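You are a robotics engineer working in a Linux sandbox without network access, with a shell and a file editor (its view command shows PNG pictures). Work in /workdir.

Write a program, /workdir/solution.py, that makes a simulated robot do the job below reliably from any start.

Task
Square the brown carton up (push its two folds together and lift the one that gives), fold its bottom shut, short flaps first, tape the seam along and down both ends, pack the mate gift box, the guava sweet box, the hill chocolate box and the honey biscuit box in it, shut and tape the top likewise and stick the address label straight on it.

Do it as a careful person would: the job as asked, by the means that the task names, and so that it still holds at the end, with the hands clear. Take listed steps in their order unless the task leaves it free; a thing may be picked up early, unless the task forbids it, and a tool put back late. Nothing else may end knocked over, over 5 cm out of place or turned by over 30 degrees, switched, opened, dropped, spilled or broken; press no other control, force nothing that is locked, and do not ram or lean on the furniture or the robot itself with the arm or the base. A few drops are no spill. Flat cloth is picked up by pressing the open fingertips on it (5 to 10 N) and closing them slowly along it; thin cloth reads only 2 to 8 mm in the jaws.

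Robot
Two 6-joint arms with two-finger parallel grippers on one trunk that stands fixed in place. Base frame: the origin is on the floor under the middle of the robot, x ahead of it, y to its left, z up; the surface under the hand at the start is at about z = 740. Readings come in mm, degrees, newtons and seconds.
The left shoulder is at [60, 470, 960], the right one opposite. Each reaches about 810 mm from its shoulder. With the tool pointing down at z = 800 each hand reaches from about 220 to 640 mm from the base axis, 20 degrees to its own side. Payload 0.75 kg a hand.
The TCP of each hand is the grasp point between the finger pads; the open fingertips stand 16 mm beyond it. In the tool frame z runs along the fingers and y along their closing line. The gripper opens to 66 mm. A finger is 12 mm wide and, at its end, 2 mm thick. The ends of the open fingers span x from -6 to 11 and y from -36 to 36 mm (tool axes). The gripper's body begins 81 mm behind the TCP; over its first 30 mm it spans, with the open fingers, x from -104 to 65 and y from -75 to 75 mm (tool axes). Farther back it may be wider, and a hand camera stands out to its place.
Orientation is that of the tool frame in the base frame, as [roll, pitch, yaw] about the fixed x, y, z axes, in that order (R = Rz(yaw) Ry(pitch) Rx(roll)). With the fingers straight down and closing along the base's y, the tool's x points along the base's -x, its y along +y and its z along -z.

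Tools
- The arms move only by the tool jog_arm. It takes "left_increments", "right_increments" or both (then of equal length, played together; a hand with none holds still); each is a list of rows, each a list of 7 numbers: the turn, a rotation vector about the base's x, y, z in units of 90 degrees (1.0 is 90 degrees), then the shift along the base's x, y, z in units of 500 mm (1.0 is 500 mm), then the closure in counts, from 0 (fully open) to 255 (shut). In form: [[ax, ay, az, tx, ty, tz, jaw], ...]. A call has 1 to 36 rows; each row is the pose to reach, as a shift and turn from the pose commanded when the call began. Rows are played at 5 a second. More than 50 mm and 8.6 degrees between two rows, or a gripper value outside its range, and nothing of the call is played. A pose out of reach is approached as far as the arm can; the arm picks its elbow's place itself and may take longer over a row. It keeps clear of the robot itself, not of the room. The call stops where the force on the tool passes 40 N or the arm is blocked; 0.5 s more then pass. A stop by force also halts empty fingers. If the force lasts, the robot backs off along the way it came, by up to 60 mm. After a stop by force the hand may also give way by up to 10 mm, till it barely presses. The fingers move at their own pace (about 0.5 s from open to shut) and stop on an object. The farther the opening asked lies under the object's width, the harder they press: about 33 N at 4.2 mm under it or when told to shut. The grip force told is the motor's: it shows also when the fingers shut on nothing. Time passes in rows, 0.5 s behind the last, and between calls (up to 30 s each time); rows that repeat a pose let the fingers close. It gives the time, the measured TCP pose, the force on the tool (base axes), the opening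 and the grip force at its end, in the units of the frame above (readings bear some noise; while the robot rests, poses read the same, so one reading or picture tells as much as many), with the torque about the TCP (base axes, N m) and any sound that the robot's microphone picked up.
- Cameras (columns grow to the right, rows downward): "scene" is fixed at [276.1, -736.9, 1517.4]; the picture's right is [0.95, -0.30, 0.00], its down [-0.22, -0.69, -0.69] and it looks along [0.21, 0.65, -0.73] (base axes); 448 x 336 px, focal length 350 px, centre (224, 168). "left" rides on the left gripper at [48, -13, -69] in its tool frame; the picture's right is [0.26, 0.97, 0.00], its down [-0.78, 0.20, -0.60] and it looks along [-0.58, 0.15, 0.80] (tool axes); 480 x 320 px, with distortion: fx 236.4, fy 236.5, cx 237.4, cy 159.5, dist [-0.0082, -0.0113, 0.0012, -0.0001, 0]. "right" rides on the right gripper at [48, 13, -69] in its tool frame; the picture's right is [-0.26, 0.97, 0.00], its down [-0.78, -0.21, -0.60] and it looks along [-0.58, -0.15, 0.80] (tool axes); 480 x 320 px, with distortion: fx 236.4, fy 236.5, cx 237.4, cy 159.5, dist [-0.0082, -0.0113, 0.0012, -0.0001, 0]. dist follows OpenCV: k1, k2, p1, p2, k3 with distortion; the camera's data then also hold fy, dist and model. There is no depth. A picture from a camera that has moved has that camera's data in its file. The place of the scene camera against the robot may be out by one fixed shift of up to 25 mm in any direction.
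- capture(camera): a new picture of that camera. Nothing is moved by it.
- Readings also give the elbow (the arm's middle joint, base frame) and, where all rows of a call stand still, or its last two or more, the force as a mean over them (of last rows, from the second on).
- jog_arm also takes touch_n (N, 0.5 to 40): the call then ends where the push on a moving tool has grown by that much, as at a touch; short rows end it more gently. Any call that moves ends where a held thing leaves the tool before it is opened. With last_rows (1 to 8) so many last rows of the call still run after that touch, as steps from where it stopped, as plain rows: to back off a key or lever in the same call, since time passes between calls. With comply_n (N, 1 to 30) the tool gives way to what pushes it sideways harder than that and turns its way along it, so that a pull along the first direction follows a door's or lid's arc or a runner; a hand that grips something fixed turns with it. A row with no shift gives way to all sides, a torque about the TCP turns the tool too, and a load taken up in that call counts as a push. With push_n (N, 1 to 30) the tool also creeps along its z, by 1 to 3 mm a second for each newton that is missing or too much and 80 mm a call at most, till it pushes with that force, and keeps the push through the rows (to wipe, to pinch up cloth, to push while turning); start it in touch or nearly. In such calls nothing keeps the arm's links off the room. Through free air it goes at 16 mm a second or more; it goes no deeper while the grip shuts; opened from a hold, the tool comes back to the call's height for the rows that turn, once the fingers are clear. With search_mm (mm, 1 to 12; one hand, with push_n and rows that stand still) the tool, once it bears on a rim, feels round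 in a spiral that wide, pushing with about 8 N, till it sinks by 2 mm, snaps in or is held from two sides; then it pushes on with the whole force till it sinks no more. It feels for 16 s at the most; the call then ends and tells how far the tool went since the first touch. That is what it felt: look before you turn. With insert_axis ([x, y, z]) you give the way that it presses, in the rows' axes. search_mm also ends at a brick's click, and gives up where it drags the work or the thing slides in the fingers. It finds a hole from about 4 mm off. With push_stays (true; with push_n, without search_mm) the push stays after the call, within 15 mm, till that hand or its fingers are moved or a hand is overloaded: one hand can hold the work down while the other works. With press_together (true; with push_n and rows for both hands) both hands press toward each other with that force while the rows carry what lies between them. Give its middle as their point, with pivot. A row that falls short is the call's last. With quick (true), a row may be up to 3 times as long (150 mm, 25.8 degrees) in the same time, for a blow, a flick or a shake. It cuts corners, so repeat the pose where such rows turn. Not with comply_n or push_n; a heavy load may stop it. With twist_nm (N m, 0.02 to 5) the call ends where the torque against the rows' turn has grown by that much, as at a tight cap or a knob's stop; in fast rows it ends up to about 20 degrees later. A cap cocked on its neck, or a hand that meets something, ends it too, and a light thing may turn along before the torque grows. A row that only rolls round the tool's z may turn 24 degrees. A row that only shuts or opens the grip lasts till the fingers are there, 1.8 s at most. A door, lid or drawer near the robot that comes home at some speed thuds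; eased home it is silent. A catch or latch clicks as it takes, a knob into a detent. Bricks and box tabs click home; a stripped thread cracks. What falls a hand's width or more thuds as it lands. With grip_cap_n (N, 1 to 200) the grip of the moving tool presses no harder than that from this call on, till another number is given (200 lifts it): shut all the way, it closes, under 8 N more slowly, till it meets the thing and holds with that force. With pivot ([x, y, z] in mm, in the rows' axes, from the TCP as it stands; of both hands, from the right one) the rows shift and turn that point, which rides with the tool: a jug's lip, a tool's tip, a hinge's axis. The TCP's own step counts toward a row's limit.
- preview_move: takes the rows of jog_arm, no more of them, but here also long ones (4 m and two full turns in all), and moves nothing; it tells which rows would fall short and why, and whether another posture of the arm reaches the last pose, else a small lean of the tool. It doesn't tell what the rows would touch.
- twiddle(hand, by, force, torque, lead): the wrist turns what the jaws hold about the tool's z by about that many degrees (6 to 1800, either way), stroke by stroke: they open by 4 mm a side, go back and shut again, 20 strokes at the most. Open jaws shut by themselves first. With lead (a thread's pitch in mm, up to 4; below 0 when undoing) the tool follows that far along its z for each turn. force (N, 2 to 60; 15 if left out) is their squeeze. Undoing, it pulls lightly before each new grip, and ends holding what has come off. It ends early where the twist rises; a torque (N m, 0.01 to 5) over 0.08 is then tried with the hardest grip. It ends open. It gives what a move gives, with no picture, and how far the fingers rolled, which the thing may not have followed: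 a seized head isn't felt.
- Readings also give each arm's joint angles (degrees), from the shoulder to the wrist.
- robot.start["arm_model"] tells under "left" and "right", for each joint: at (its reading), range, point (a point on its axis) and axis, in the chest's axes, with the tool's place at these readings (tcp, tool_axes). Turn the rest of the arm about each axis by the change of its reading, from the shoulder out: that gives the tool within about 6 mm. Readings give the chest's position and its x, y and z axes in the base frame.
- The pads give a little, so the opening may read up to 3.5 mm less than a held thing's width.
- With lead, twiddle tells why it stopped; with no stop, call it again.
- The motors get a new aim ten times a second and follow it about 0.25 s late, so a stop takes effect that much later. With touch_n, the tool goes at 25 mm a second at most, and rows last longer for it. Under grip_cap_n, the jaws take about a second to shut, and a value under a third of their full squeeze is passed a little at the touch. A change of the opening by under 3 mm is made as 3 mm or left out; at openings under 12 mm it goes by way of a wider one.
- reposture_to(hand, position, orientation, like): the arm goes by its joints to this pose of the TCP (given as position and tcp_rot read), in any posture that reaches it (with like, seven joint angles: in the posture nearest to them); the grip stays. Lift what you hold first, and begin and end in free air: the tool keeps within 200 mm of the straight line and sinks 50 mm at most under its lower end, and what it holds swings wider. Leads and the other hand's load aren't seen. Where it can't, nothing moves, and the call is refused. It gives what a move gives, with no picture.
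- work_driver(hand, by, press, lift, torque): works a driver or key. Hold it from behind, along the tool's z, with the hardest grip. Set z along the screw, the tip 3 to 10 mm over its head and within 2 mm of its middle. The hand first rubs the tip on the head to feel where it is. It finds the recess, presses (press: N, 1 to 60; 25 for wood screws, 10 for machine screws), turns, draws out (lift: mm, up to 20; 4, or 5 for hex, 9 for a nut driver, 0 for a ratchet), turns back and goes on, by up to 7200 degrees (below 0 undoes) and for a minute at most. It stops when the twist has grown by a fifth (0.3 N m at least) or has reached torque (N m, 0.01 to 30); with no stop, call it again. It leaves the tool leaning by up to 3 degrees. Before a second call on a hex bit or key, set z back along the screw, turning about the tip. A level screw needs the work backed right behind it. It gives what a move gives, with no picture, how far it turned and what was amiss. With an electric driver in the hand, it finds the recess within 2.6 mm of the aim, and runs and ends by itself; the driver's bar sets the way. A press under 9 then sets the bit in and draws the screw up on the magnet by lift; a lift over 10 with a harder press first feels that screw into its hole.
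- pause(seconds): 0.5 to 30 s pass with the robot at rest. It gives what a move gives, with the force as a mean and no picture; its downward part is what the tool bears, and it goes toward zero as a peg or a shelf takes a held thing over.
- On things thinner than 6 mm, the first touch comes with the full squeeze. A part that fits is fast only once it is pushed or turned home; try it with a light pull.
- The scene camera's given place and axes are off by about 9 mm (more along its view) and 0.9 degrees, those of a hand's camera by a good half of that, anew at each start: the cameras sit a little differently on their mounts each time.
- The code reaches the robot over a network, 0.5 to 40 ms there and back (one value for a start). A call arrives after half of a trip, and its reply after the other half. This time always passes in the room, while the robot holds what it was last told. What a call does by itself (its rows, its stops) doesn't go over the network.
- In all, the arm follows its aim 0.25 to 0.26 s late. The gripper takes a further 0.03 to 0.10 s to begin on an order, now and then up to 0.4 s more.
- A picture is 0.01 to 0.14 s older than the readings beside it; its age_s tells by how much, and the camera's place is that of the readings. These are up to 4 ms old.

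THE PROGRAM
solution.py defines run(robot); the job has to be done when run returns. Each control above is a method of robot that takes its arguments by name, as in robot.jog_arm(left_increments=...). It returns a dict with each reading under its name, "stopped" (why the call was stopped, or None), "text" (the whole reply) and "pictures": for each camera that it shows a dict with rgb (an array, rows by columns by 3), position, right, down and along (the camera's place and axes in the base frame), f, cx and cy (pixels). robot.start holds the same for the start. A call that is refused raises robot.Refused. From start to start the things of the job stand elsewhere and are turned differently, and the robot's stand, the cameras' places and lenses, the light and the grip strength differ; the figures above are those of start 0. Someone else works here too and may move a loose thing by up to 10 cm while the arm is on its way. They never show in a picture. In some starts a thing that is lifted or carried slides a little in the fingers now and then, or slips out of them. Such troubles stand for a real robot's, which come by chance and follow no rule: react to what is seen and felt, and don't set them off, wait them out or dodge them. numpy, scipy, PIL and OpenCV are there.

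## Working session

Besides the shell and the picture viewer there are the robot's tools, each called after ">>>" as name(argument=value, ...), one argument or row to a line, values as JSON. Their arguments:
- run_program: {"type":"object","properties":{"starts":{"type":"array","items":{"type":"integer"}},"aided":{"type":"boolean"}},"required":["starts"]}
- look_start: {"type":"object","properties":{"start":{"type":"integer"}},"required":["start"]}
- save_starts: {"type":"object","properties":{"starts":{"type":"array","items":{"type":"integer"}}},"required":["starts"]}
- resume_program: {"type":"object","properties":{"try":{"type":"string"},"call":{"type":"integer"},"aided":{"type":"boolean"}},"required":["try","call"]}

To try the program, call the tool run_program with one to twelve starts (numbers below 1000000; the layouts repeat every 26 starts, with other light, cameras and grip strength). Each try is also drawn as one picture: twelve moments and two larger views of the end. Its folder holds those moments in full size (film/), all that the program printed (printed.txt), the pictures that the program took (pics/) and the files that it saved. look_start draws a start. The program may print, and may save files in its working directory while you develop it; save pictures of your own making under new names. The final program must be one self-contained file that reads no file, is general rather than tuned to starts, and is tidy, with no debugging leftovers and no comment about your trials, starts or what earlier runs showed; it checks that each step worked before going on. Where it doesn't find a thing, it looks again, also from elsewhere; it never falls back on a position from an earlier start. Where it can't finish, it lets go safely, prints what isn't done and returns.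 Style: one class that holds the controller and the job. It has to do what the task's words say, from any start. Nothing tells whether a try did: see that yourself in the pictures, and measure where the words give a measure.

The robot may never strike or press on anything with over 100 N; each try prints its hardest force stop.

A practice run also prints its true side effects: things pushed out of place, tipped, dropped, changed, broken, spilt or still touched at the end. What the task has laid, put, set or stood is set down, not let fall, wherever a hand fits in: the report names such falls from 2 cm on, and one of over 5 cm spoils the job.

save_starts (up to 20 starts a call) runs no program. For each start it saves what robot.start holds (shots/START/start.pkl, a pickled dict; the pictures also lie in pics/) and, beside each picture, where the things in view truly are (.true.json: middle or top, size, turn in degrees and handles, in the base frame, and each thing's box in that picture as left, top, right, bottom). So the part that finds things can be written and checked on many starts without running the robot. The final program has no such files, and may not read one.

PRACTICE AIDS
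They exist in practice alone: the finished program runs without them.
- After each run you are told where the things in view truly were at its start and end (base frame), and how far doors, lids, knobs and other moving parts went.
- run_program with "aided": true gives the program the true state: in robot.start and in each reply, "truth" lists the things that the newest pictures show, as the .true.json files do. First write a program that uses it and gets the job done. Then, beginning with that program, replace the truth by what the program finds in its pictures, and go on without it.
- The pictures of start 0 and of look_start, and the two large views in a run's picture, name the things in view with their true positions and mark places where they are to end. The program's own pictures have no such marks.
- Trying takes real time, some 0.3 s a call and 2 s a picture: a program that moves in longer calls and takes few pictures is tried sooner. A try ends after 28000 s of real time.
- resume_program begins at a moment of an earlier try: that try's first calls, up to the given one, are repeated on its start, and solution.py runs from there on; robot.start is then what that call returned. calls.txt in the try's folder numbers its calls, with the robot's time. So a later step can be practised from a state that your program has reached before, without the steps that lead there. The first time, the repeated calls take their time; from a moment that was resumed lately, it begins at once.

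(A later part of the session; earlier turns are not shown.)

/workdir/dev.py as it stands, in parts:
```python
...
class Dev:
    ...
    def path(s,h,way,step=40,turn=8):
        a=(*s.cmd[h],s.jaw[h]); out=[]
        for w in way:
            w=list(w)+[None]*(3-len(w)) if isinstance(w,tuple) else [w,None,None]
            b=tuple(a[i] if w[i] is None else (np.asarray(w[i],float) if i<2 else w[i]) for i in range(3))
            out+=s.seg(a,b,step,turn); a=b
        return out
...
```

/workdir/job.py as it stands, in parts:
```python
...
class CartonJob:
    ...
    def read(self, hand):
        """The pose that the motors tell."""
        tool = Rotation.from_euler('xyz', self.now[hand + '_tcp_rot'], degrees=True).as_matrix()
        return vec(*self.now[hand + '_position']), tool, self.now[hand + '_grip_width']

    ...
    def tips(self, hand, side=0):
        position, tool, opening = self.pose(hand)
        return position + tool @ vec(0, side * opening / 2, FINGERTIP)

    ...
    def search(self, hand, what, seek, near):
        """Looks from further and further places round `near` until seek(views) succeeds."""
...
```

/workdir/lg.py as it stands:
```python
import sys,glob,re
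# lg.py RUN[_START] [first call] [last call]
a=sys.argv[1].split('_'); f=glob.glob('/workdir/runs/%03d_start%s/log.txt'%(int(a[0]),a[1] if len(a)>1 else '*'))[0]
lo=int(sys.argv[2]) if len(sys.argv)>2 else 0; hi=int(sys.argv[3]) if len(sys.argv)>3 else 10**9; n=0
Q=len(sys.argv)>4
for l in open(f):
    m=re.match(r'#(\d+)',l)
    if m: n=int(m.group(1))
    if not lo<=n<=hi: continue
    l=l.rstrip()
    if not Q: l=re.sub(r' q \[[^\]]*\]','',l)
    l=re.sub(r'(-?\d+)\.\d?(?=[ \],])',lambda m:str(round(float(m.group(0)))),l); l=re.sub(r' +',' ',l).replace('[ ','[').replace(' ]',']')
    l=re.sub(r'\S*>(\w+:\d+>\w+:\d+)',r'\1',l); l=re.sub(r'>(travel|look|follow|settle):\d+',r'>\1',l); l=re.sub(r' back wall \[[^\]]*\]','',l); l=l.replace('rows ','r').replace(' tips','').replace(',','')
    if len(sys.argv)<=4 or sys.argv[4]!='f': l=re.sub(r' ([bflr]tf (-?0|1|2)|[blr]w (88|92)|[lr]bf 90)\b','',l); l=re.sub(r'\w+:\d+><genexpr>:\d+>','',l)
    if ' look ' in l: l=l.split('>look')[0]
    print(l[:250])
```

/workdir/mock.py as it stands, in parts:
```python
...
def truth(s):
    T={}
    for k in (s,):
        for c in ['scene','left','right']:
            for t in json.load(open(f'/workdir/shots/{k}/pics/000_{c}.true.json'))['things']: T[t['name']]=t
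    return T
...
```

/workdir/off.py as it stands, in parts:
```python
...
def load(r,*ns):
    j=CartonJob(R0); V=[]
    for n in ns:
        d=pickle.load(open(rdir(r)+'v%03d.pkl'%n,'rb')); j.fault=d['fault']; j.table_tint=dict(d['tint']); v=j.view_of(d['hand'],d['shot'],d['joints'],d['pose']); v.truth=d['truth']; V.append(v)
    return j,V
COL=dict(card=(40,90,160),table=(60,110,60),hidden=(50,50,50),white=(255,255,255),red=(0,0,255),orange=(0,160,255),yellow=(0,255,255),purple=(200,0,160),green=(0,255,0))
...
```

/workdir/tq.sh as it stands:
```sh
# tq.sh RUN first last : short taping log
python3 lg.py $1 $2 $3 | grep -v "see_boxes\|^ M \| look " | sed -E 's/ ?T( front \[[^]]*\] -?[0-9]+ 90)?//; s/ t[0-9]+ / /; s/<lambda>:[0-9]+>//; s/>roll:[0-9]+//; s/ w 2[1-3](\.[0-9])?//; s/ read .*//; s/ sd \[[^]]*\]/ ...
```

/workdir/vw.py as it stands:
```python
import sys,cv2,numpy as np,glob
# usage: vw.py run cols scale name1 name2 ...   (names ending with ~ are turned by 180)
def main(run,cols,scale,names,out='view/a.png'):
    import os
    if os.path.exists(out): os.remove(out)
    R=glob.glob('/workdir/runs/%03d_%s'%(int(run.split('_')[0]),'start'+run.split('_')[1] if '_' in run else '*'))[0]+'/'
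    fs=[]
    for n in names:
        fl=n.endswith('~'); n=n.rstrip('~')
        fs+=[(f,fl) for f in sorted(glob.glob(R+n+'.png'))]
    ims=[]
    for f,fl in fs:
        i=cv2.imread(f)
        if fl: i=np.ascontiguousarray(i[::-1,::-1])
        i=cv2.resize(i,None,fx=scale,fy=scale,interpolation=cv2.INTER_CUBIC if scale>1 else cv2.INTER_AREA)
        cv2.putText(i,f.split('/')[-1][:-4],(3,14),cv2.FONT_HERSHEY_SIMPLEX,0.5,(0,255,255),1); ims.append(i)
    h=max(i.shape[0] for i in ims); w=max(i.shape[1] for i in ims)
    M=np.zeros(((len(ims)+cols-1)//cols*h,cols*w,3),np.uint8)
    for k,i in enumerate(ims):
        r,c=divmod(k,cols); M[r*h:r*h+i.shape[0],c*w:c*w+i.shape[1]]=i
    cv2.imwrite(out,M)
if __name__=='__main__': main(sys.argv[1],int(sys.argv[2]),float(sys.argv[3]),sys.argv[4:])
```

```bash
cd /workdir; for r in runs/098_start* runs/101_start*; do n=$(basename $r | sed 's/start//'); python3 lg.py $n 0 999 f | grep -v "^ M" | awk -v n=$n '/lay_tape:15[0-9]+ r7|lay_tape:1[0-9]+ r[0-9]+ \| l/{ if($0~/lag \[[^]]* -[12][0-9]\]/){a=$0; sub(/.*lag/,"lag",a); sub(/ w .*/,"",a)} } /start_tape.*heard: rip/{ l=$0; getline; print n, a, l, $0 }' | sed -E 's/ t[0-9]+ start_tape:[0-9]+>roll:[0-9]+ r[0-9]+ \| r \[[^]]*\]//; s/\[.heard.*rip.\]//; s/ [PT][0-9]* / /; s/front \[[^]]*\] [-0-9]+ 90//; s/ [lr][bt]f [-0-9]+//g; s/ [bf][bt]f (-?[0-9]) / /g; s/ [bf][bt]f (-?[0-9]) / /g; s/ q \[[^]]*\]//' | cut -c1-190; done
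```

```text
098_11 lag [0 5 -20] F [-1 -2 16] #129 lag [-16 19 11] F [-5 -7 -10] w 23   bbf 89 bw 92 fbf 90 rw 88 roller [-136 -6 -38] tilt 91 skew [2 0] read [-116 -13 -31] 98
098_11 lag [-1 7 -19] F [-3 1 17] #269 lag [-15 20 12] F [17 3 -4] w 23   bbf 90 btf 90 bw 92 fbf 90 ftf 90 lw 88 roller [-136 -12 -54] tilt 91 skew [2 0] read [-116 -18 -46] 98
098_19 lag [0 7 -20] F [-2 -1 14] #127 lag [-17 23 12] F [-3 -8 -10] w 23   bbf 88 bw 92 fbf 90 lw 88 rw 88 roller [-136 0 -40] tilt 92 skew [1 -1] read [-121 -17 -32] 97
098_19 lag [-1 6 -18] F [-2 0 14] #266 lag [-15 23 9] F [18 0 -3] w 23   bbf 90 btf 89 bw 92 fbf 90 ftf 90 lw 88 roller [-136 -6 -48] tilt 91 skew [2 -2] read [-120 -22 -44] 97
098_19 lag [-1 6 -18] F [-2 0 14] #267 lag [-16 22 11] F [9 -2 -9] w 23   bbf 90 btf 89 bw 92 fbf 90 ftf 90 lw 88 roller [-138 -4 -25] tilt 91 skew [1 -2] read [-120 -22 -19] 97
098_2 lag [-2 8 -16] F [-2 -1 14] #159 lag [-14 17 11] F [-4 -7 -10] w 23   bbf 89 bw 92 fbf 90 lw 88 roller [-134 0 -36] tilt 92 skew [1 0] read [-115 -4 -31] 98
098_2 lag [-2 8 -15] F [-2 1 14] #300 lag [-14 17 12] F [18 4 -5] w 23   bbf 90 btf 89 bw 92 fbf 90 ftf 90 lw 88 roller [-138 -2 -52] tilt 91 skew [1 0] read [-114 -4 -46] 98
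098_2 lag [-2 8 -15] F [-2 1 14] #301 lag [-12 17 15] F [6 -2 -9] w 24   bbf 90 btf 89 bw 92 fbf 90 ftf 90 lw 88 roller [-138 -5 -29] tilt 91 skew [1 0] read [-111 -6 -22] 98
098_3 lag [0 6 -19] F [-2 0 15] #169 lag [-17 22 10] F [-4 -8 -10] w 23   bbf 88 bw 92 fbf 90 lw 88 rw 88 roller [-137 -6 -37] tilt 92 skew [2 0] read [-120 -15 -30] 98
098_3 lag [-1 4 -25] F [-1 -1 12] #311 lag [-17 23 -8] F [18 2 -2] w 23   bbf 90 btf 82 bw 92 fbf 90 ftf 85 lw 88 roller [-136 -2 -29] tilt 92 skew [2 -2] read [-121 -12 -26] 98
098_3 lag [-1 4 -25] F [-1 -1 12] #312 lag [-18 23 -5] F [8 -2 -8] w 23   bbf 90 btf 83 bw 92 fbf 90 ftf 85 lw 88 roller [-137 -3 -6] tilt 92 skew [2 -1] read [-121 -11 -2] 98
098_6 lag [0 4 -19] F [-2 -1 15] #142 lag [-15 21 10] F [-4 -7 -9] w 23   bbf 88 bw 92 fbf 90 lw 88 rw 88 roller [-136 -6 -38] tilt 91 skew [1 0] read [-115 -10 -30] 98
098_7 lag [-2 5 -21] F [-1 -1 15] #125 lag [-17 22 10] F [-4 -7 -9] w 23    bbf 88 bw 92 fbf 90 rw 88 roller [-135 -10 -34] tilt 92 skew [2 0] read [-118 -15 -30] 98
098_8 lag [-2 3 -15] F [-1 -1 12] #191 lag [-14 19 12] F [-4 -6 -10] w 23   bbf 89 bw 92 fbf 90 lw 88 roller [-135 -4 -35] tilt 92 skew [1 -1] read [-109 -11 -32] 98
098_8 lag [-1 8 -16] F [-1 0 12] #341 lag [-16 19 12] F [16 2 -4] w 23   bbf 90 btf 86 bw 92 fbf 90 ftf 88 lw 88 roller [-138 3 -51] tilt 92 skew [1 -3] read [-108 -11 -46] 99
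098_8 lag [-1 8 -16] F [-1 0 12] #342 lag [-16 19 14] F [6 -3 -9] w 23   bbf 90 btf 86 bw 92 fbf 90 ftf 88 lw 88 roller [-136 0 -25] tilt 92 skew [0 -2] read [-107 -11 -20] 99
098_9 lag [0 4 -17] F [-2 -1 15] #137 lag [-14 18 10] F [-5 -7 -8] w 23   bbf 87 bw 92 fbf 90 lw 88 roller [-136 -4 -36] tilt 92 skew [1 1] read [-118 4 -30] 98
101_26 lag [-2 6 -20] F [-2 -2 17] #126 lag [-15 21 10] F [-5 -8 -8] w 23   bbf 89 bw 92 fbf 90 rw 88 roller [-136 8 -33] tilt 92 skew [3 -2] read [-114 -5 -30] 98
101_26 lag [-3 5 -19] F [-4 6 18] #273 lag [-16 22 10] F [11 0 -6] w 23   bbf 90 btf 90 bw 92 fbf 90 ftf 90 lw 88 roller [-136 -6 -48] tilt 92 skew [1 -2] read [-116 -16 -44] 98
101_26 lag [-3 5 -19] F [-4 6 18] #274 lag [-16 21 14] F [7 -2 -8] w 23   bbf 90 btf 90 bw 92 fbf 90 ftf 90 lw 88 roller [-139 -6 -26] tilt 91 skew [1 -1] read [-115 -16 -21] 98
101_27 lag [2 4 -18] F [-1 -1 12] #154 lag [-15 19 9] F [-5 -8 -9] w 24   bbf 90 bw 92 fbf 90 lw 88 rw 88 roller [-135 -6 -37] tilt 92 skew [2 1] read [-114 -2 -29] 98
101_27 lag [3 4 -17] F [-1 0 12] #179 lag [-15 19 8] F [-6 -8 -9] w 24   bbf 90 bw 92 fbf 90 lw 88 rw 88 roller [-138 -6 -41] tilt 91 skew [2 2] read [-114 2 -28] 98
101_27 lag [3 3 -17] F [-3 -1 14] #206 lag [-14 20 8] F [-7 -8 -9] w 24   bbf 90 bw 92 fbf 90 lw 88 rw 88 roller [-139 -7 -45] tilt 90 skew [2 3] read [-112 7 -28] 98
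101_30 lag [0 6 -20] F [-3 0 16] #157 lag [-18 24 11] F [-2 -6 -8] w 24   bbf 89 bw 92 fbf 90 lw 88 rw 88 roller [-137 -2 -37] tilt 90 skew [3 -2] read [-117 -24 -31] 98
101_31 lag [-1 4 -19] F [-3 1 15] #109 lag [-16 22 10] F [-7 -8 -10] w 23   bbf 88 bw 92 fbf 90 lw 88 rw 88 roller [-136 -1 -36] tilt 92 skew [3 -1] read [-129 -20 -30] 98
101_31 lag [-1 5 -18] F [-4 6 17] #258 lag [-17 24 9] F [18 1 -2] w 22   bbf 90 btf 88 bw 92 fbf 90 ftf 90 lw 88 roller [-136 -6 -49] tilt 93 skew [3 -1] read [-131 -22 -43] 98
101_31 lag [-1 5 -18] F [-4 6 17] #259 lag [-16 22 12] F [10 0 -6] w 23   bbf 90 btf 88 bw 92 fbf 90 ftf 90 lw 88 roller [-138 -2 -26] tilt 92 skew [3 -1] read [-127 -21 -18] 98
101_36 lag [-1 4 -18] F [-2 -1 14] #180 lag [-16 22 13] F [-2 -7 -9] w 23   bbf 89 bw 92 fbf 90 lw 88 rw 88 roller [-135 -8 -40] tilt 92 skew [2 -1] read [-110 -20 -33] 98
101_36 lag [0 6 -17] F [-2 0 12] #338 lag [-16 20 9] F [17 1 -4] w 23   bbf 90 btf 89 bw 92 fbf 90 ftf 90 lw 88 roller [-139 -7 -50] tilt 91 skew [2 -1] read [-112 -16 -43] 98
101_36 lag [0 6 -17] F [-2 0 12] #339 lag [-17 20 11] F [7 -2 -10] w 23   bbf 90 btf 89 bw 92 fbf 90 ftf 90 lw 88 roller [-136 -6 -25] tilt 92 skew [2 -2] read [-112 -16 -18] 98
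101_39 lag [2 7 -22] F [-3 0 16] #108 lag [-15 21 11] F [-6 -7 -9] w 23   bbf 82 bw 92 fbf 89 lw 88 rw 88 roller [-138 -10 -45] tilt 92 skew [2 -3] read [-118 -24 -31] 98
101_41 lag [1 6 -20] F [-3 -3 17] #131 lag [-19 25 12] F [-5 -9 -10] w 23   bbf 87 bw 92 fbf 90 lw 88 rw 88 roller [-137 -6 -40] tilt 92 skew [0 1] read [-119 -2 -32] 98
101_43 lag [0 5 -19] F [-2 0 14] #115 lag [-16 22 10] F [-6 -8 -9] w 23    bbf 88 bw 92 fbf 90 rw 88 roller [-136 -5 -36] tilt 92 skew [1 -1] read [-115 -13 -30] 98
101_43 lag [-2 5 -17] F [-4 6 14] #264 lag [-15 22 10] F [18 2 -3] w 23    bbf 90 btf 90 bw 92 fbf 90 ftf 90 lw 88 roller [-138 -9 -51] tilt 91 skew [1 -1] read [-116 -16 -45] 97
101_43 lag [-2 5 -17] F [-4 6 14] #265 lag [-16 22 13] F [6 -3 -9] w 23    bbf 90 btf 90 bw 92 fbf 90 ftf 90 lw 88 roller [-139 -8 -28] tilt 91 skew [2 -1] read [-115 -16 -21] 98
101_44 lag [-1 4 -18] F [-2 0 15] #126 lag [-19 24 11] F [-7 -9 -10] w 23    bbf 88 bw 92 fbf 90 lw 88 rw 88 roller [-136 -4 -36] tilt 94 skew [0 3] read [-111 9 -30] 99
101_44 lag [-1 5 -17] F [-3 3 14] #272 lag [-19 24 11] F [18 2 -4] w 23    bbf 90 btf 88 bw 92 fbf 90 ftf 90 lw 88 roller [-136 -10 -50] tilt 94 skew [0 2] read [-111 0 -43] 99
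101_44 lag [-1 5 -17] F [-3 3 14] #273 lag [-18 24 14] F [8 -2 -9] w 23    bbf 90 btf 88 bw 92 fbf 90 ftf 90 lw 88 roller [-136 -12 -26] tilt 93 skew [0 2] read [-110 -1 -20] 99
101_46 lag [0 7 -21] F [-3 0 15] #132 lag [-17 22 8] F [-5 -8 -9] w 23   bbf 88 bw 92 fbf 90 lw 88 rw 88 roller [-136 0 -32] tilt 91 skew [4 -1] read [-116 -10 -28] 98
101_46 lag [0 7 -20] F [-3 1 16] #277 lag [-16 22 7] F [18 2 -2] w 23   bbf 90 btf 88 bw 92 fbf 90 ftf 90 lw 88 roller [-137 -5 -42] tilt 92 skew [3 -2] read [-119 -21 -42] 98
101_46 lag [0 7 -20] F [-3 1 16] #278 lag [-16 21 10] F [6 -2 -8] w 23   bbf 90 btf 88 bw 92 fbf 90 ftf 90 lw 88 roller [-137 -4 -19] tilt 92 skew [3 -2] read [-117 -20 -18] 98
101_46 lag [-2 4 -20] F [-5 4 16] #300 lag [-16 23 8] F [18 2 -4] w 23   bbf 90 btf 88 bw 92 fbf 90 ftf 90 lw 88 rw 88 roller [-139 -2 -45] tilt 91 skew [2 -2] read [-120 -17 -42] 98
101_46 lag [-2 4 -20] F [-5 4 16] #301 lag [-16 22 7] F [6 -3 -9] w 23   bbf 90 btf 88 bw 92 fbf 90 ftf 90 lw 88 rw 88 roller [-137 -1 -18] tilt 92 skew [2 -2] read [-119 -16 -14] 98
101_47 lag [3 9 -23] F [-3 0 16] #142 lag [-18 22 10] F [-8 -9 -11] w 24   bbf 84 bw 92 fbf 90 lw 88 rw 88 roller [-138 -4 -42] tilt 90 skew [0 3] read [-117 11 -30] 98
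```

```bash
cd /workdir; sh tq.sh 101_27 155 176 220 | sed -E 's/bbf 90 fbf 90//'; python3 vw.py 101_27 2 1 f157 f171 f196 far60
```

```text
#155 roll_along:1539 | r [388 -86 1118] lag [-2 0 -2] F [5 4 4] w 24 ['heard: rip rip rip'] ;  roller [-91 -5 13] tilt 57 skew [1 0]
#156 lay_tape:1574>roll_along:1541 | l [248 -18 1073] lag [4 0 1] F [0 7 -3] w 66.0 ;  roller [-89 -6 12] tilt 58 skew [1 0] ; fit roll_along:1542>sight_gun:1505 [365 -90 65] -> [369 -89 65] agree 0.75 ; fit
#158 lay_tape:1574>roll_along:1543 | l [374 -16 964] lag [2 -2 0] F [-6 6 -1] w 56.0 ;  roller [-90 -5 13] tilt 57 skew [1 0]
#159 lay_tape:1574>roll_along:1544 | l [377 -22 937] lag [0 4 -22] F [2 -2 14] w 56.0 ;  roller [-89 -4 13] tilt 57 skew [1 0]
#160 roll_along:1545 | r [151 36 1053] lag [1 0 2] F [2 -7 -2] w 24 ['heard: rip rip rip'] ;  roller [96 11 14] tilt 25 skew [0 0]
#161 roll_along:1548 | r [139 42 1048] lag [0 0 2] F [3 -8 -1] w 24.0 ;  roller [106 10 12] tilt 24 skew [0 0]
#162 roll_along:1548 | r [133 45 1048] lag [-1 0 2] F [3 -9 -2] w 24.0 ;  roller [113 13 13] tilt 23 skew [0 0]
#163 roll_along:1548 | r [121 49 1047] lag [4 -1 3] F [2 -8 -2] w 24 ['heard: snap rip'] ;  roller [128 10 8] tilt 25 skew [0 1]
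#164 roll_along:1548 | r [118 51 1042] lag [1 0 8] F [3 -9 -6] ;  roller [152 2 -22] tilt 34 skew [2 2]
#165 end_tape:1555 | r [120 46 989] lag [15 -3 6] F [-5 3 0] w 24 ['heard: rip'] ;  roller [135 5 -63] tilt 29 skew [0 1]
#166 lay_tape:1574 | r [177 24 1057] lag [3 -1 10] F [0 0 -8] ;  roller [163 3 -55] tilt 62 skew [1 2]
#167 lay_tape:1574 | r [205 11 1065] lag [3 -1 12] F [-1 1 -8] ['heard: snap'] ;  roller [163 4 -53] tilt 72 skew [1 2]
#168 end_tape:1558 | r [108 -52 1167] lag [3 -4 6] F [-2 8 0] ;  roller [202 -90 54] tilt 64 skew [0 1]
#169 lay_tape:1575 | l [375 -17 980] lag [2 -1 0] F [0 -1 -3] w 56.0 ;  roller [200 -92 54] tilt 64 skew [0 1]
#170 tape_seen:1588>travel | l [262 76 1068] lag [1 0 -1] F [4 -6 2] w 66.0 ;  roller [200 -92 54] tilt 64 skew [0 1] ; fit tape_seen:1590 [365 -90 65] -> [378 -98 65] agree 0.64 ; taped 0.85 171 ; taped 0.6
#172 bring_gun:1467>travel | r [505 -141 1152] lag [0 -1 9] F [-9 -6 -9] | l [245 -20 1076] lag [6 2 -2] F [-1 8 -2] w 66.0 ;  roller [-143 -10 31] tilt 81 skew [1 2] ; fit lay_tape:1568>sight_gun:1505 [365 
#174 lay_tape:1569>travel | l [305 -63 1004] lag [4 0 0] F [-1 0 2] w 66.0 ;  roller [-142 -8 32] tilt 82 skew [1 1]
#175 lay_tape:1570 | l [306 -68 932] lag [3 4 -17] F [-1 0 12] w 65.8 ;  roller [-140 -6 32] tilt 82 skew [1 1]
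#176 start_tape:1525 | r [550 -157 1096] lag [0 1 8] F [-11 -4 -9] ; bbf 90 btf 3 fbf 90 roller [-150 -4 -21] tilt 93 skew [0 1]
```

View /workdir/view/a.png

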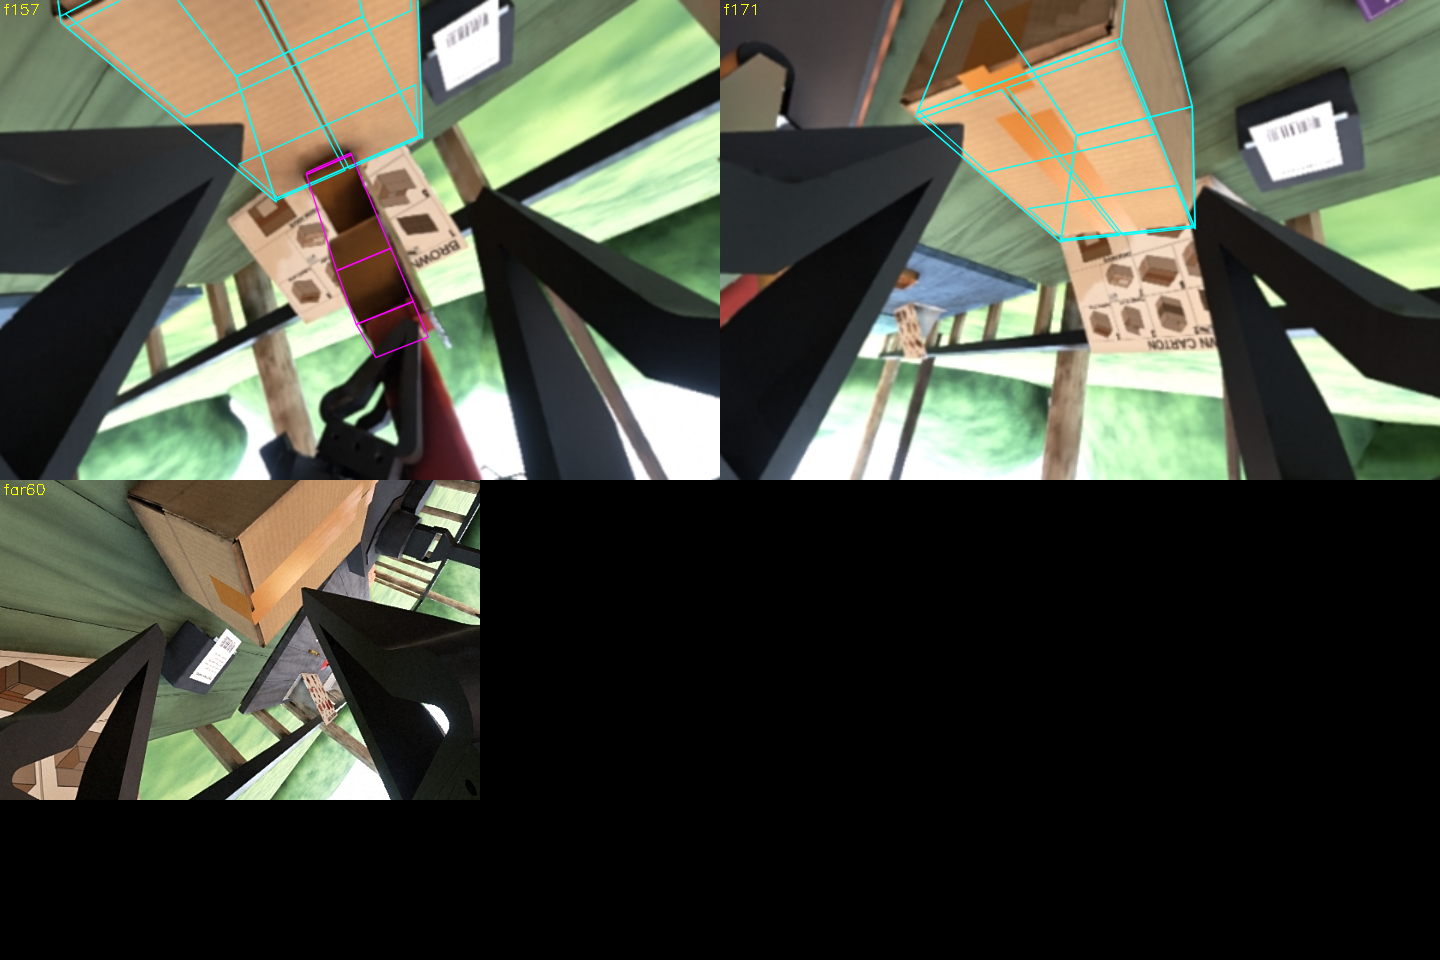

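```bash
cd /workdir; cat > tr2.py <<'E'
import sys,glob,re
for d in sorted(sum([glob.glob('runs/%s_start*'%r) for r in sys.argv[1:]],[])):
    L=open(d+'/log.txt').read().split('\n'); out=None
    def num(s): return [round(float(x)) for x in re.findall(r'-?\d+\.?\d*',s)]
    for i,l in enumerate(L):
        if re.search(r'roll_along:\d+>roll:\d+ rows 2[0-9]',l) and 'rip' in l and 'sighted' in ' '.join(L[max(0,i-8):i]):
            if out: print(out)
            out='%s #%s'%(d[5:].replace('start',''),l.split()[0][1:]); k=0
        if out and re.search(r'roll_along:\d+>roll',l) and 'rows 25' not in l:
            blk=' '.join(L[i:i+4]); blk=blk[:blk.find('#',2)] if blk.find('#',2)>0 else blk
            lag=num(re.search(r'lag (\[.*?\])',blk).group(1)); r=re.search(r'roller (\[.*?\]) tilt (\S+)',blk); M=re.search(r' M (\S+)',blk)
            s=' | %s t%s z%d M%s%s'%(' '.join(map(str,num(r.group(1)))),r.group(2),lag[2],M.group(1)[:-1] if M else '',' SNAP' if 'snap' in l else '') if r else ''
            k+=1
            if k==1: out+=s+' w%s ff%s'%re.search(r' M \S+ w (\S+) ff (\S+)',blk).groups()
            elif 'SNAP' in s: out+=s
            last=s
        if out and 'end_tape' in l and k>0: out+=' ..%d'%k+last; k=-99
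        if out and 'taped' in l: out+=' T'+l.split()[1]
        if out and l.startswith('== step'): print(out); out=None
    if out: print(out)
E
python3 tr2.py 098 101 | cut -c1-200
```

```text
098_11 #135 | 94 -2 12 t26 z3 M-0.4 w23.1 ff26 ..5 | 154 -4 -24 t36 z10 M0.2 T1.00 T1.00
098_11 #280 | 93 2 11 t26 z3 M-0.4 w23.2 ff26 ..5 | 151 -7 -23 t35 z8 M0.2 T0.95 T1.00
098_19 #133 | 96 -6 11 t26 z-3 M-0.9 w22.8 ff33 ..5 | 152 -9 -24 t34 z7 M0.1 T1.00 T1.00
098_19 #273 | 99 1 11 t27 z-1 M-0.8 w23.0 ff33 ..5 | 152 -9 -24 t34 z8 M0.3 T1.00 T1.00
098_2 #165 | 98 7 11 t27 z0 M-0.5 w22.8 ff24 ..5 | 155 2 -24 t36 z8 M0.3 T1.00 T1.00
098_2 #307 | 96 4 10 t27 z2 M-0.4 w23.2 ff23 ..5 | 154 0 -26 t37 z8 M0.1 T1.00 T1.00
098_3 #175 | 95 -2 12 t27 z-3 M-0.9 w23.0 ff33 ..5 | 152 -6 -25 t35 z8 M0.1 T1.00 T1.00
098_3 #318 | 108 -5 12 t33 z-19 M-0.5 w21.6 ff33 ..3 | 133 -9 1 t33 z-11 M0.2 T1.00 T1.00
098_6 #148 | 95 0 10 t26 z-1 M-0.7 w23.0 ff32 ..5 | 153 0 -24 t34 z8 M0.1 T1.00 T0.95
098_7 #131 | 95 -10 11 t27 z0 M-0.7 w22.6 ff32 ..5 | 153 -10 -21 t34 z9 M0.3 T1.00 T1.00
098_8 #197 | 94 1 11 t27 z0 M-0.6 w22.7 ff28 ..5 | 147 0 -16 t34 z6 M0.1 T1.00 T1.00
098_8 #348 | 91 4 11 t27 z2 M-0.6 w23.4 ff28 ..6 | 153 -2 -24 t35 z10 M0.2 T1.00 T1.00
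098_9 #143 | 97 2 11 t27 z1 M-0.4 w22.9 ff26 ..5 | 150 -2 -20 t34 z10 M0.3 T1.00 T1.00
101_26 #132 | 102 2 11 t29 z-1 M-0.6 w22.1 ff31 ..4 | 142 -4 -13 t32 z9 M0.2 T1.00 T1.00
101_26 #280 | 102 -2 10 t29 z0 M-0.5 w22.1 ff32 ..4 | 141 -6 -12 t33 z8 M0.1 T1.00 T1.00
101_27 #160 | 96 11 14 t25 z2 M-0.0 w24.0 ff21 | 128 10 8 t25 z3 M-0.1 SNAP ..5 | 152 2 -22 t34 z8 M0.2 T0.85 T0.60
101_27 #185 | 93 14 12 t25 z3 M-0.0 w24.4 ff20 | 152 5 -28 t36 z8 M0.3 SNAP ..9 | 181 7 -28 t36 z7 M0.3 | 91 -3 13 t24 z3 M-0.0 SNAP
101_30 #163 | 99 -4 11 t27 z4 M-0.1 w23.2 ff23 ..5 | 152 -4 -21 t35 z10 M0.2 T0.90 T1.00
101_31 #115 | 94 -2 13 t27 z-2 M-0.7 w22.6 ff33 ..5 | 146 -4 -15 t32 z7 M0.1 T1.00 T1.00
101_31 #265 | 96 3 12 t27 z0 M-0.7 w22.6 ff32 ..5 | 144 -1 -17 t33 z8 M0.2 T1.00 T1.00
101_36 #186 | 95 0 12 t28 z-1 M-0.5 w22.8 ff34 ..6 | 154 -2 -20 t34 z9 M0.2 T1.00 T1.00
101_36 #345 | 98 5 11 t29 z-2 M-0.7 w22.1 ff33 ..5 | 144 0 -16 t33 z7 M0.4 T1.00 T1.00
101_41 #137 | 36 2 12 t26 z0 M-0.7 w23.2 ff33 ..9 | 97 8 12 t25 z0 M-0.6
101_43 #121 | 96 -3 13 t29 z-1 M-0.6 w22.5 ff33 ..5 | 147 -7 -17 t34 z9 M0.2 T1.00 T1.00
101_43 #271 | 96 0 12 t28 z1 M-0.5 w22.7 ff33 ..5 | 147 -6 -17 t35 z8 M0.2 T1.00 T1.00
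101_44 #132 | 92 -2 13 t27 z-2 M-0.7 w23.2 ff33 ..5 | 151 -6 -21 t35 z6 M0.1 T1.00 T1.00
101_44 #279 | 91 -3 12 t27 z-2 M-0.7 w22.9 ff33 ..6 | 151 -12 -22 t34 z9 M0.3 T1.00 T1.00
101_46 #138 | 101 4 12 t29 z-3 M-0.6 w22.0 ff34 ..4 | 140 -2 -10 t32 z6 M0.1 T1.00 T1.00
101_46 #284 | 105 4 13 t30 z-5 M-0.7 w21.8 ff33 ..3 | 134 -1 -3 t31 z3 M0.1 T1.00 T0.25
101_46 #307 | 102 3 13 t29 z-5 M-0.7 w22.0 ff33 ..3 | 131 -1 1 t30 z0 M0.0 T1.00 T1.00
```

```bash
cd /workdir; cat > tr3.py <<'E'
import sys,glob,re
a=sys.argv[1].split('_'); L=open(glob.glob('runs/%s_start%s/log.txt'%tuple(a))[0]).read().split('\n')
def num(s): return ' '.join(str(round(float(x))) for x in re.findall(r'-?\d+\.?\d*',s))
for i,l in enumerate(L):
    m=re.match(r'#(\d+) t\d+ (\S+) rows.*\| r tips.*?lag (\[.*?\]) F (\[.*?\]) w (\S+)',l)
    if m and int(sys.argv[2])<=int(m.group(1))<=int(sys.argv[3]):
        blk=' '.join(L[i+1:i+5]); blk=re.split(r'#\d+ t',blk)[0]
        r=re.search(r'roller (\[.*?\]) tilt (\S+) skew (\[.*?\]) read (\[.*?\]) (\S+)',blk); M=re.search(r' M (\S+)',blk)
        print(m.group(1),re.sub(r':\d+','','>'.join(m.group(2).split('>')[-2:]))[:18],'lag',num(m.group(3)),'F',num(m.group(4)),'w',m.group(5),'M',M.group(1) if M else '','| %s t%s sk %s | %s t%s'%(num(r.group(1)),r.group(2),num(r.group(3)),num(r.group(4)),r.group(5)) if r else '',' '.join(re.findall('rip|snap|stop',l)))
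E
python3 tr3.py 101_27 148 188; echo; python3 tr3.py 101_43 110 130
```

```text
151 start_tape>roll lag 1 2 9 F -12 -5 -9 w 21.8 M -0.01 | -158 -8 -20 t91 sk 1 1 | -159 -6 -19 t91 
152 start_tape>roll lag 0 2 7 F 1 1 0 w 21.8 M 0.11 | -156 -8 -52 t95 sk 1 1 | -156 -6 -52 t95 
153 start_tape>roll lag -16 18 10 F 17 2 -3 w 23.4 M -1.09 | -137 -5 -64 t92 sk 2 1 | -116 -2 -57 t98 
154 start_tape>roll lag -15 19 9 F -5 -8 -9 w 23.6 M -1.11 | -135 -6 -37 t92 sk 2 1 | -114 -2 -29 t98 rip
155 roll_along>roll lag -2 0 -2 F 5 4 4 w 24.2 M -0.24 | -91 -5 13 t57 sk 1 0 | -63 -1 6 t66 rip rip rip
160 roll_along>roll lag 1 0 2 F 2 -7 -2 w 24.0 M -0.06 | 96 11 14 t25 sk 0 0 | 114 13 -8 t34 rip rip rip
161 roll_along>roll lag 0 0 2 F 3 -8 -1 w 24.0 M -0.12 | 106 10 12 t24 sk 0 0 | 122 13 -8 t32 
162 roll_along>roll lag -1 0 2 F 3 -9 -2 w 24.0 M -0.15 | 113 13 13 t23 sk 0 0 | 129 13 -8 t32 
163 roll_along>roll lag 4 -1 3 F 2 -8 -2 w 23.6 M -0.10 | 128 10 8 t25 sk 0 1 | 141 13 -8 t32 snap rip
164 roll_along>roll lag 1 0 8 F 3 -9 -6 w 22.4 M 0.25 | 152 2 -22 t34 sk 2 2 | 146 10 -14 t33 
165 end_tape>roll lag 15 -3 6 F -5 3 0 w 23.6 M 0.75 | 135 5 -63 t29 sk 0 1 | 124 13 -45 t24 rip
166 >roll lag 3 -1 10 F 0 0 -8 w 23.4 M 0.20 | 163 3 -55 t62 sk 1 2 | 145 10 -45 t56 
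167 >roll lag 3 -1 12 F -1 1 -8 w 23.2 M 0.12 | 163 4 -53 t72 sk 1 2 | 144 8 -46 t66 snap
168 end_tape>roll lag 3 -4 6 F -2 8 0 w 23.2 M 0.26 | 202 -90 54 t64 sk 0 1 | 183 -86 63 t59 
172 bring_gun>travel lag 0 -1 9 F -9 -6 -9 w 23.2 M  | -143 -10 31 t81 sk 1 2 | -163 -5 35 t75 
176 start_tape>roll lag 0 1 8 F -11 -4 -9 w 22.0 M -0.05 | -150 -4 -21 t93 sk 0 1 | -158 -1 -18 t91 
177 start_tape>roll lag 1 1 8 F -3 0 -2 w 22.0 M 0.02 | -144 -4 -54 t98 sk 0 1 | -154 0 -53 t95 
178 start_tape>roll lag -17 20 9 F 16 2 -2 w 23.4 M -1.21 | -137 -5 -68 t91 sk 2 2 | -117 2 -56 t98 
179 start_tape>roll lag -15 19 8 F -6 -8 -9 w 23.8 M -0.94 | -138 -6 -41 t91 sk 2 2 | -114 2 -28 t98 rip
180 roll_along>roll lag -2 0 -2 F 5 6 5 w 25.2 M -0.22 | -97 -7 13 t55 sk 1 2 | -63 3 6 t66 rip
185 roll_along>roll lag 1 0 3 F 3 -8 -2 w 24.4 M -0.06 | 93 14 12 t25 sk 1 1 | 114 21 -8 t34 rip rip rip
186 roll_along>roll lag 0 0 3 F 2 -8 -2 w 24.4 M -0.17 | 102 16 12 t23 sk 0 1 | 123 22 -8 t32 
187 roll_along>roll lag -1 1 3 F 2 -9 -2 w 24.4 M -0.18 | 109 16 13 t23 sk 0 1 | 130 22 -8 t32 
188 roll_along>roll lag 3 -1 2 F 2 -8 -2 w 24.0 M -0.12 | 122 16 11 t24 sk 0 1 | 142 22 -8 t32 

112 start_tape>roll lag -2 2 11 F -12 -4 -10 w 21.6 M 0.00 | -160 -2 -20 t91 sk -1 -1 | -160 -13 -20 t90 
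113 start_tape>roll lag -2 2 8 F 1 0 0 w 21.6 M 0.11 | -156 -1 -53 t96 sk -1 -2 | -155 -12 -53 t95 
114 start_tape>roll lag -18 23 12 F 16 1 -2 w 22.5 M -1.10 | -135 -4 -64 t93 sk 1 -1 | -118 -14 -60 t98 
115 start_tape>roll lag -16 22 10 F -6 -8 -9 w 22.9 M -0.99 | -136 -5 -36 t92 sk 1 -1 | -115 -13 -30 t98 rip
116 roll_along>roll lag -1 0 -2 F 5 6 4 w 22.9 M -0.22 | -81 -9 12 t60 sk -1 0 | -61 -11 7 t65 rip rip rip
121 roll_along>roll lag -1 1 -1 F 3 -8 1 w 22.5 M -0.60 | 96 -3 13 t29 sk -2 0 | 113 -8 -2 t33 rip rip rip rip
122 roll_along>roll lag -3 1 0 F 3 -7 0 w 22.5 M -0.65 | 105 -4 12 t27 sk -1 0 | 121 -8 -3 t31 
123 roll_along>roll lag -4 1 0 F 3 -7 0 w 22.5 M -0.61 | 112 -2 12 t27 sk -2 0 | 126 -8 -3 t31 
124 roll_along>roll lag -3 0 0 F 3 -8 1 w 22.5 M -0.67 | 120 -4 12 t27 sk -2 0 | 135 -8 -3 t31 
125 roll_along>roll lag 1 0 9 F 3 -9 -6 w 21.8 M 0.27 | 147 -7 -17 t34 sk -2 1 | 149 -11 -15 t32 
126 end_tape>roll lag 17 -1 8 F -6 2 -1 w 21.8 M 0.87 | 137 -1 -55 t28 sk -1 0 | 134 -6 -48 t24 rip rip
127 >roll lag 2 0 13 F -1 0 -9 w 22.1 M 0.16 | 157 -5 -50 t60 sk 1 1 | 152 -9 -47 t56 snap
128 end_tape>roll lag 2 -3 8 F 0 8 0 w 21.8 M 0.36 | 193 -100 59 t62 sk 0 0 | 190 -105 61 t58 
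```

```bash
cd /workdir; grep -A4 "^#157 \|^#182 " runs/101_start27/log.txt | cut -c1-220; cat > /tmp/z.py <<'E'
import sys; sys.path.insert(0,'/workdir')
from off import *
ims=[]
for r,n in (('101_27',157),('101_27',182),('101_43',118),('101_30',160)):
    j,(v,)=load(r,n)
    for k in ('brown carton','brown carton back wall','red tape gun'):
        t=v.truth.get(k); print(r,k,t and (t['centre'],t.get('yaw'),t.get('handles')))
    im=np.uint8(np.clip(v.rgb[...,::-1]*1.2,0,255))[40:260,130:330]
    m=np.zeros(v.rgb.shape,np.uint8)
    for k in ('table','orange','card','hidden','white','red'): m[v.masks[k]>.5]=COL[k]
    ims.append(np.vstack([cv2.resize(im,None,fx=2,fy=2,interpolation=cv2.INTER_CUBIC),cv2.resize(m[40:260,130:330],None,fx=2,fy=2,interpolation=0)]))
cv2.imwrite('view/a.png',np.hstack(ims))
E
python3 /tmp/z.py
```

```text
#157 look left >:1601>lay_tape:1574>roll_along:1542>sight_gun:1502>look:551 back wall [327.0, -165.0, 876.0]   bbf 90 btf 0 bw 92 fbf 90 lbf 90 ltf 0 lw 88 rbf 90 rw 88
   fit ><genexpr>:1601>lay_tape:1574>roll_along:1542>sight_gun:1505 [365.3 -89.8  64.9] -> [368.6 -89.1  65.4] sd [2.6 1.2 0.2] agree 0.75
   fit ><genexpr>:1601>lay_tape:1574>roll_along:1542>sight_gun:1507 [0. 0. 0. 0.] -> [-8.7 15.8  9.6 -0.7] sd [4.2 3.2 1.1 0.7] agree 0.53
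   sighted: aim aside 12
#158 t243 :1767>tape:1601><genexpr>:1601>lay_tape:1574>roll_along:1543 rows 12 | l tips [374.5 -16.2 964.5] lag [ 2.  -1.6 -0.5] F [-5.7  5.6 -1.4] w 56.0 q [ 42  36  65  46  71 -85] 
--
#182 look left >:1601>lay_tape:1574>roll_along:1542>sight_gun:1502>look:551 back wall [328.0, -170.0, 876.0]   bbf 90 btf 2 bw 92 fbf 90 lbf 90 ltf 0 lw 88 rbf 90 rw 88
   fit ><genexpr>:1601>lay_tape:1574>roll_along:1542>sight_gun:1505 [365.3 -89.8  65.3] -> [365.5 -92.   65.4] sd [1.  0.6 0.2] agree 0.76
   fit ><genexpr>:1601>lay_tape:1574>roll_along:1542>sight_gun:1507 [0. 0. 0. 0.] -> [ 4.7  0.8 22.4 -5.1] sd [3.1 3.3 1.8 0.9] agree 0.35
   sighted: aim aside 20
#183 t299 :1767>tape:1601><genexpr>:1601>lay_tape:1574>roll_along:1543 rows 13 | l tips [373.  -16.9 964. ] lag [ 3.2 -1.   0. ] F [-7.2  6.6 -1.6] w 56.0 q [ 42  35  66  47  70 -85] 
101_27 brown carton None
101_27 brown carton back wall ([327.0, -165.0, 876.0], None, None)
101_27 red tape gun ([415.0, -116.0, 1088.0], -27.0, [[357.0, -89.0, 1157.0]])
101_27 brown carton None
101_27 brown carton back wall ([328.0, -170.0, 876.0], None, None)
101_27 red tape gun ([419.0, -117.0, 1087.0], -29.0, [[359.0, -88.0, 1154.0]])
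101_43 brown carton ([415.0, -11.0, 876.0], 154.0, None)
101_43 brown carton back wall ([334.0, -164.0, 876.0], None, None)
101_43 red tape gun ([420.0, -122.0, 1089.0], -23.0, [[364.0, -98.0, 1162.0]])
101_30 brown carton None
101_30 brown carton back wall ([333.0, -164.0, 876.0], None, None)
101_30 red tape gun ([416.0, -118.0, 1088.0], -19.0, [[356.0, -97.0, 1158.0]])
```

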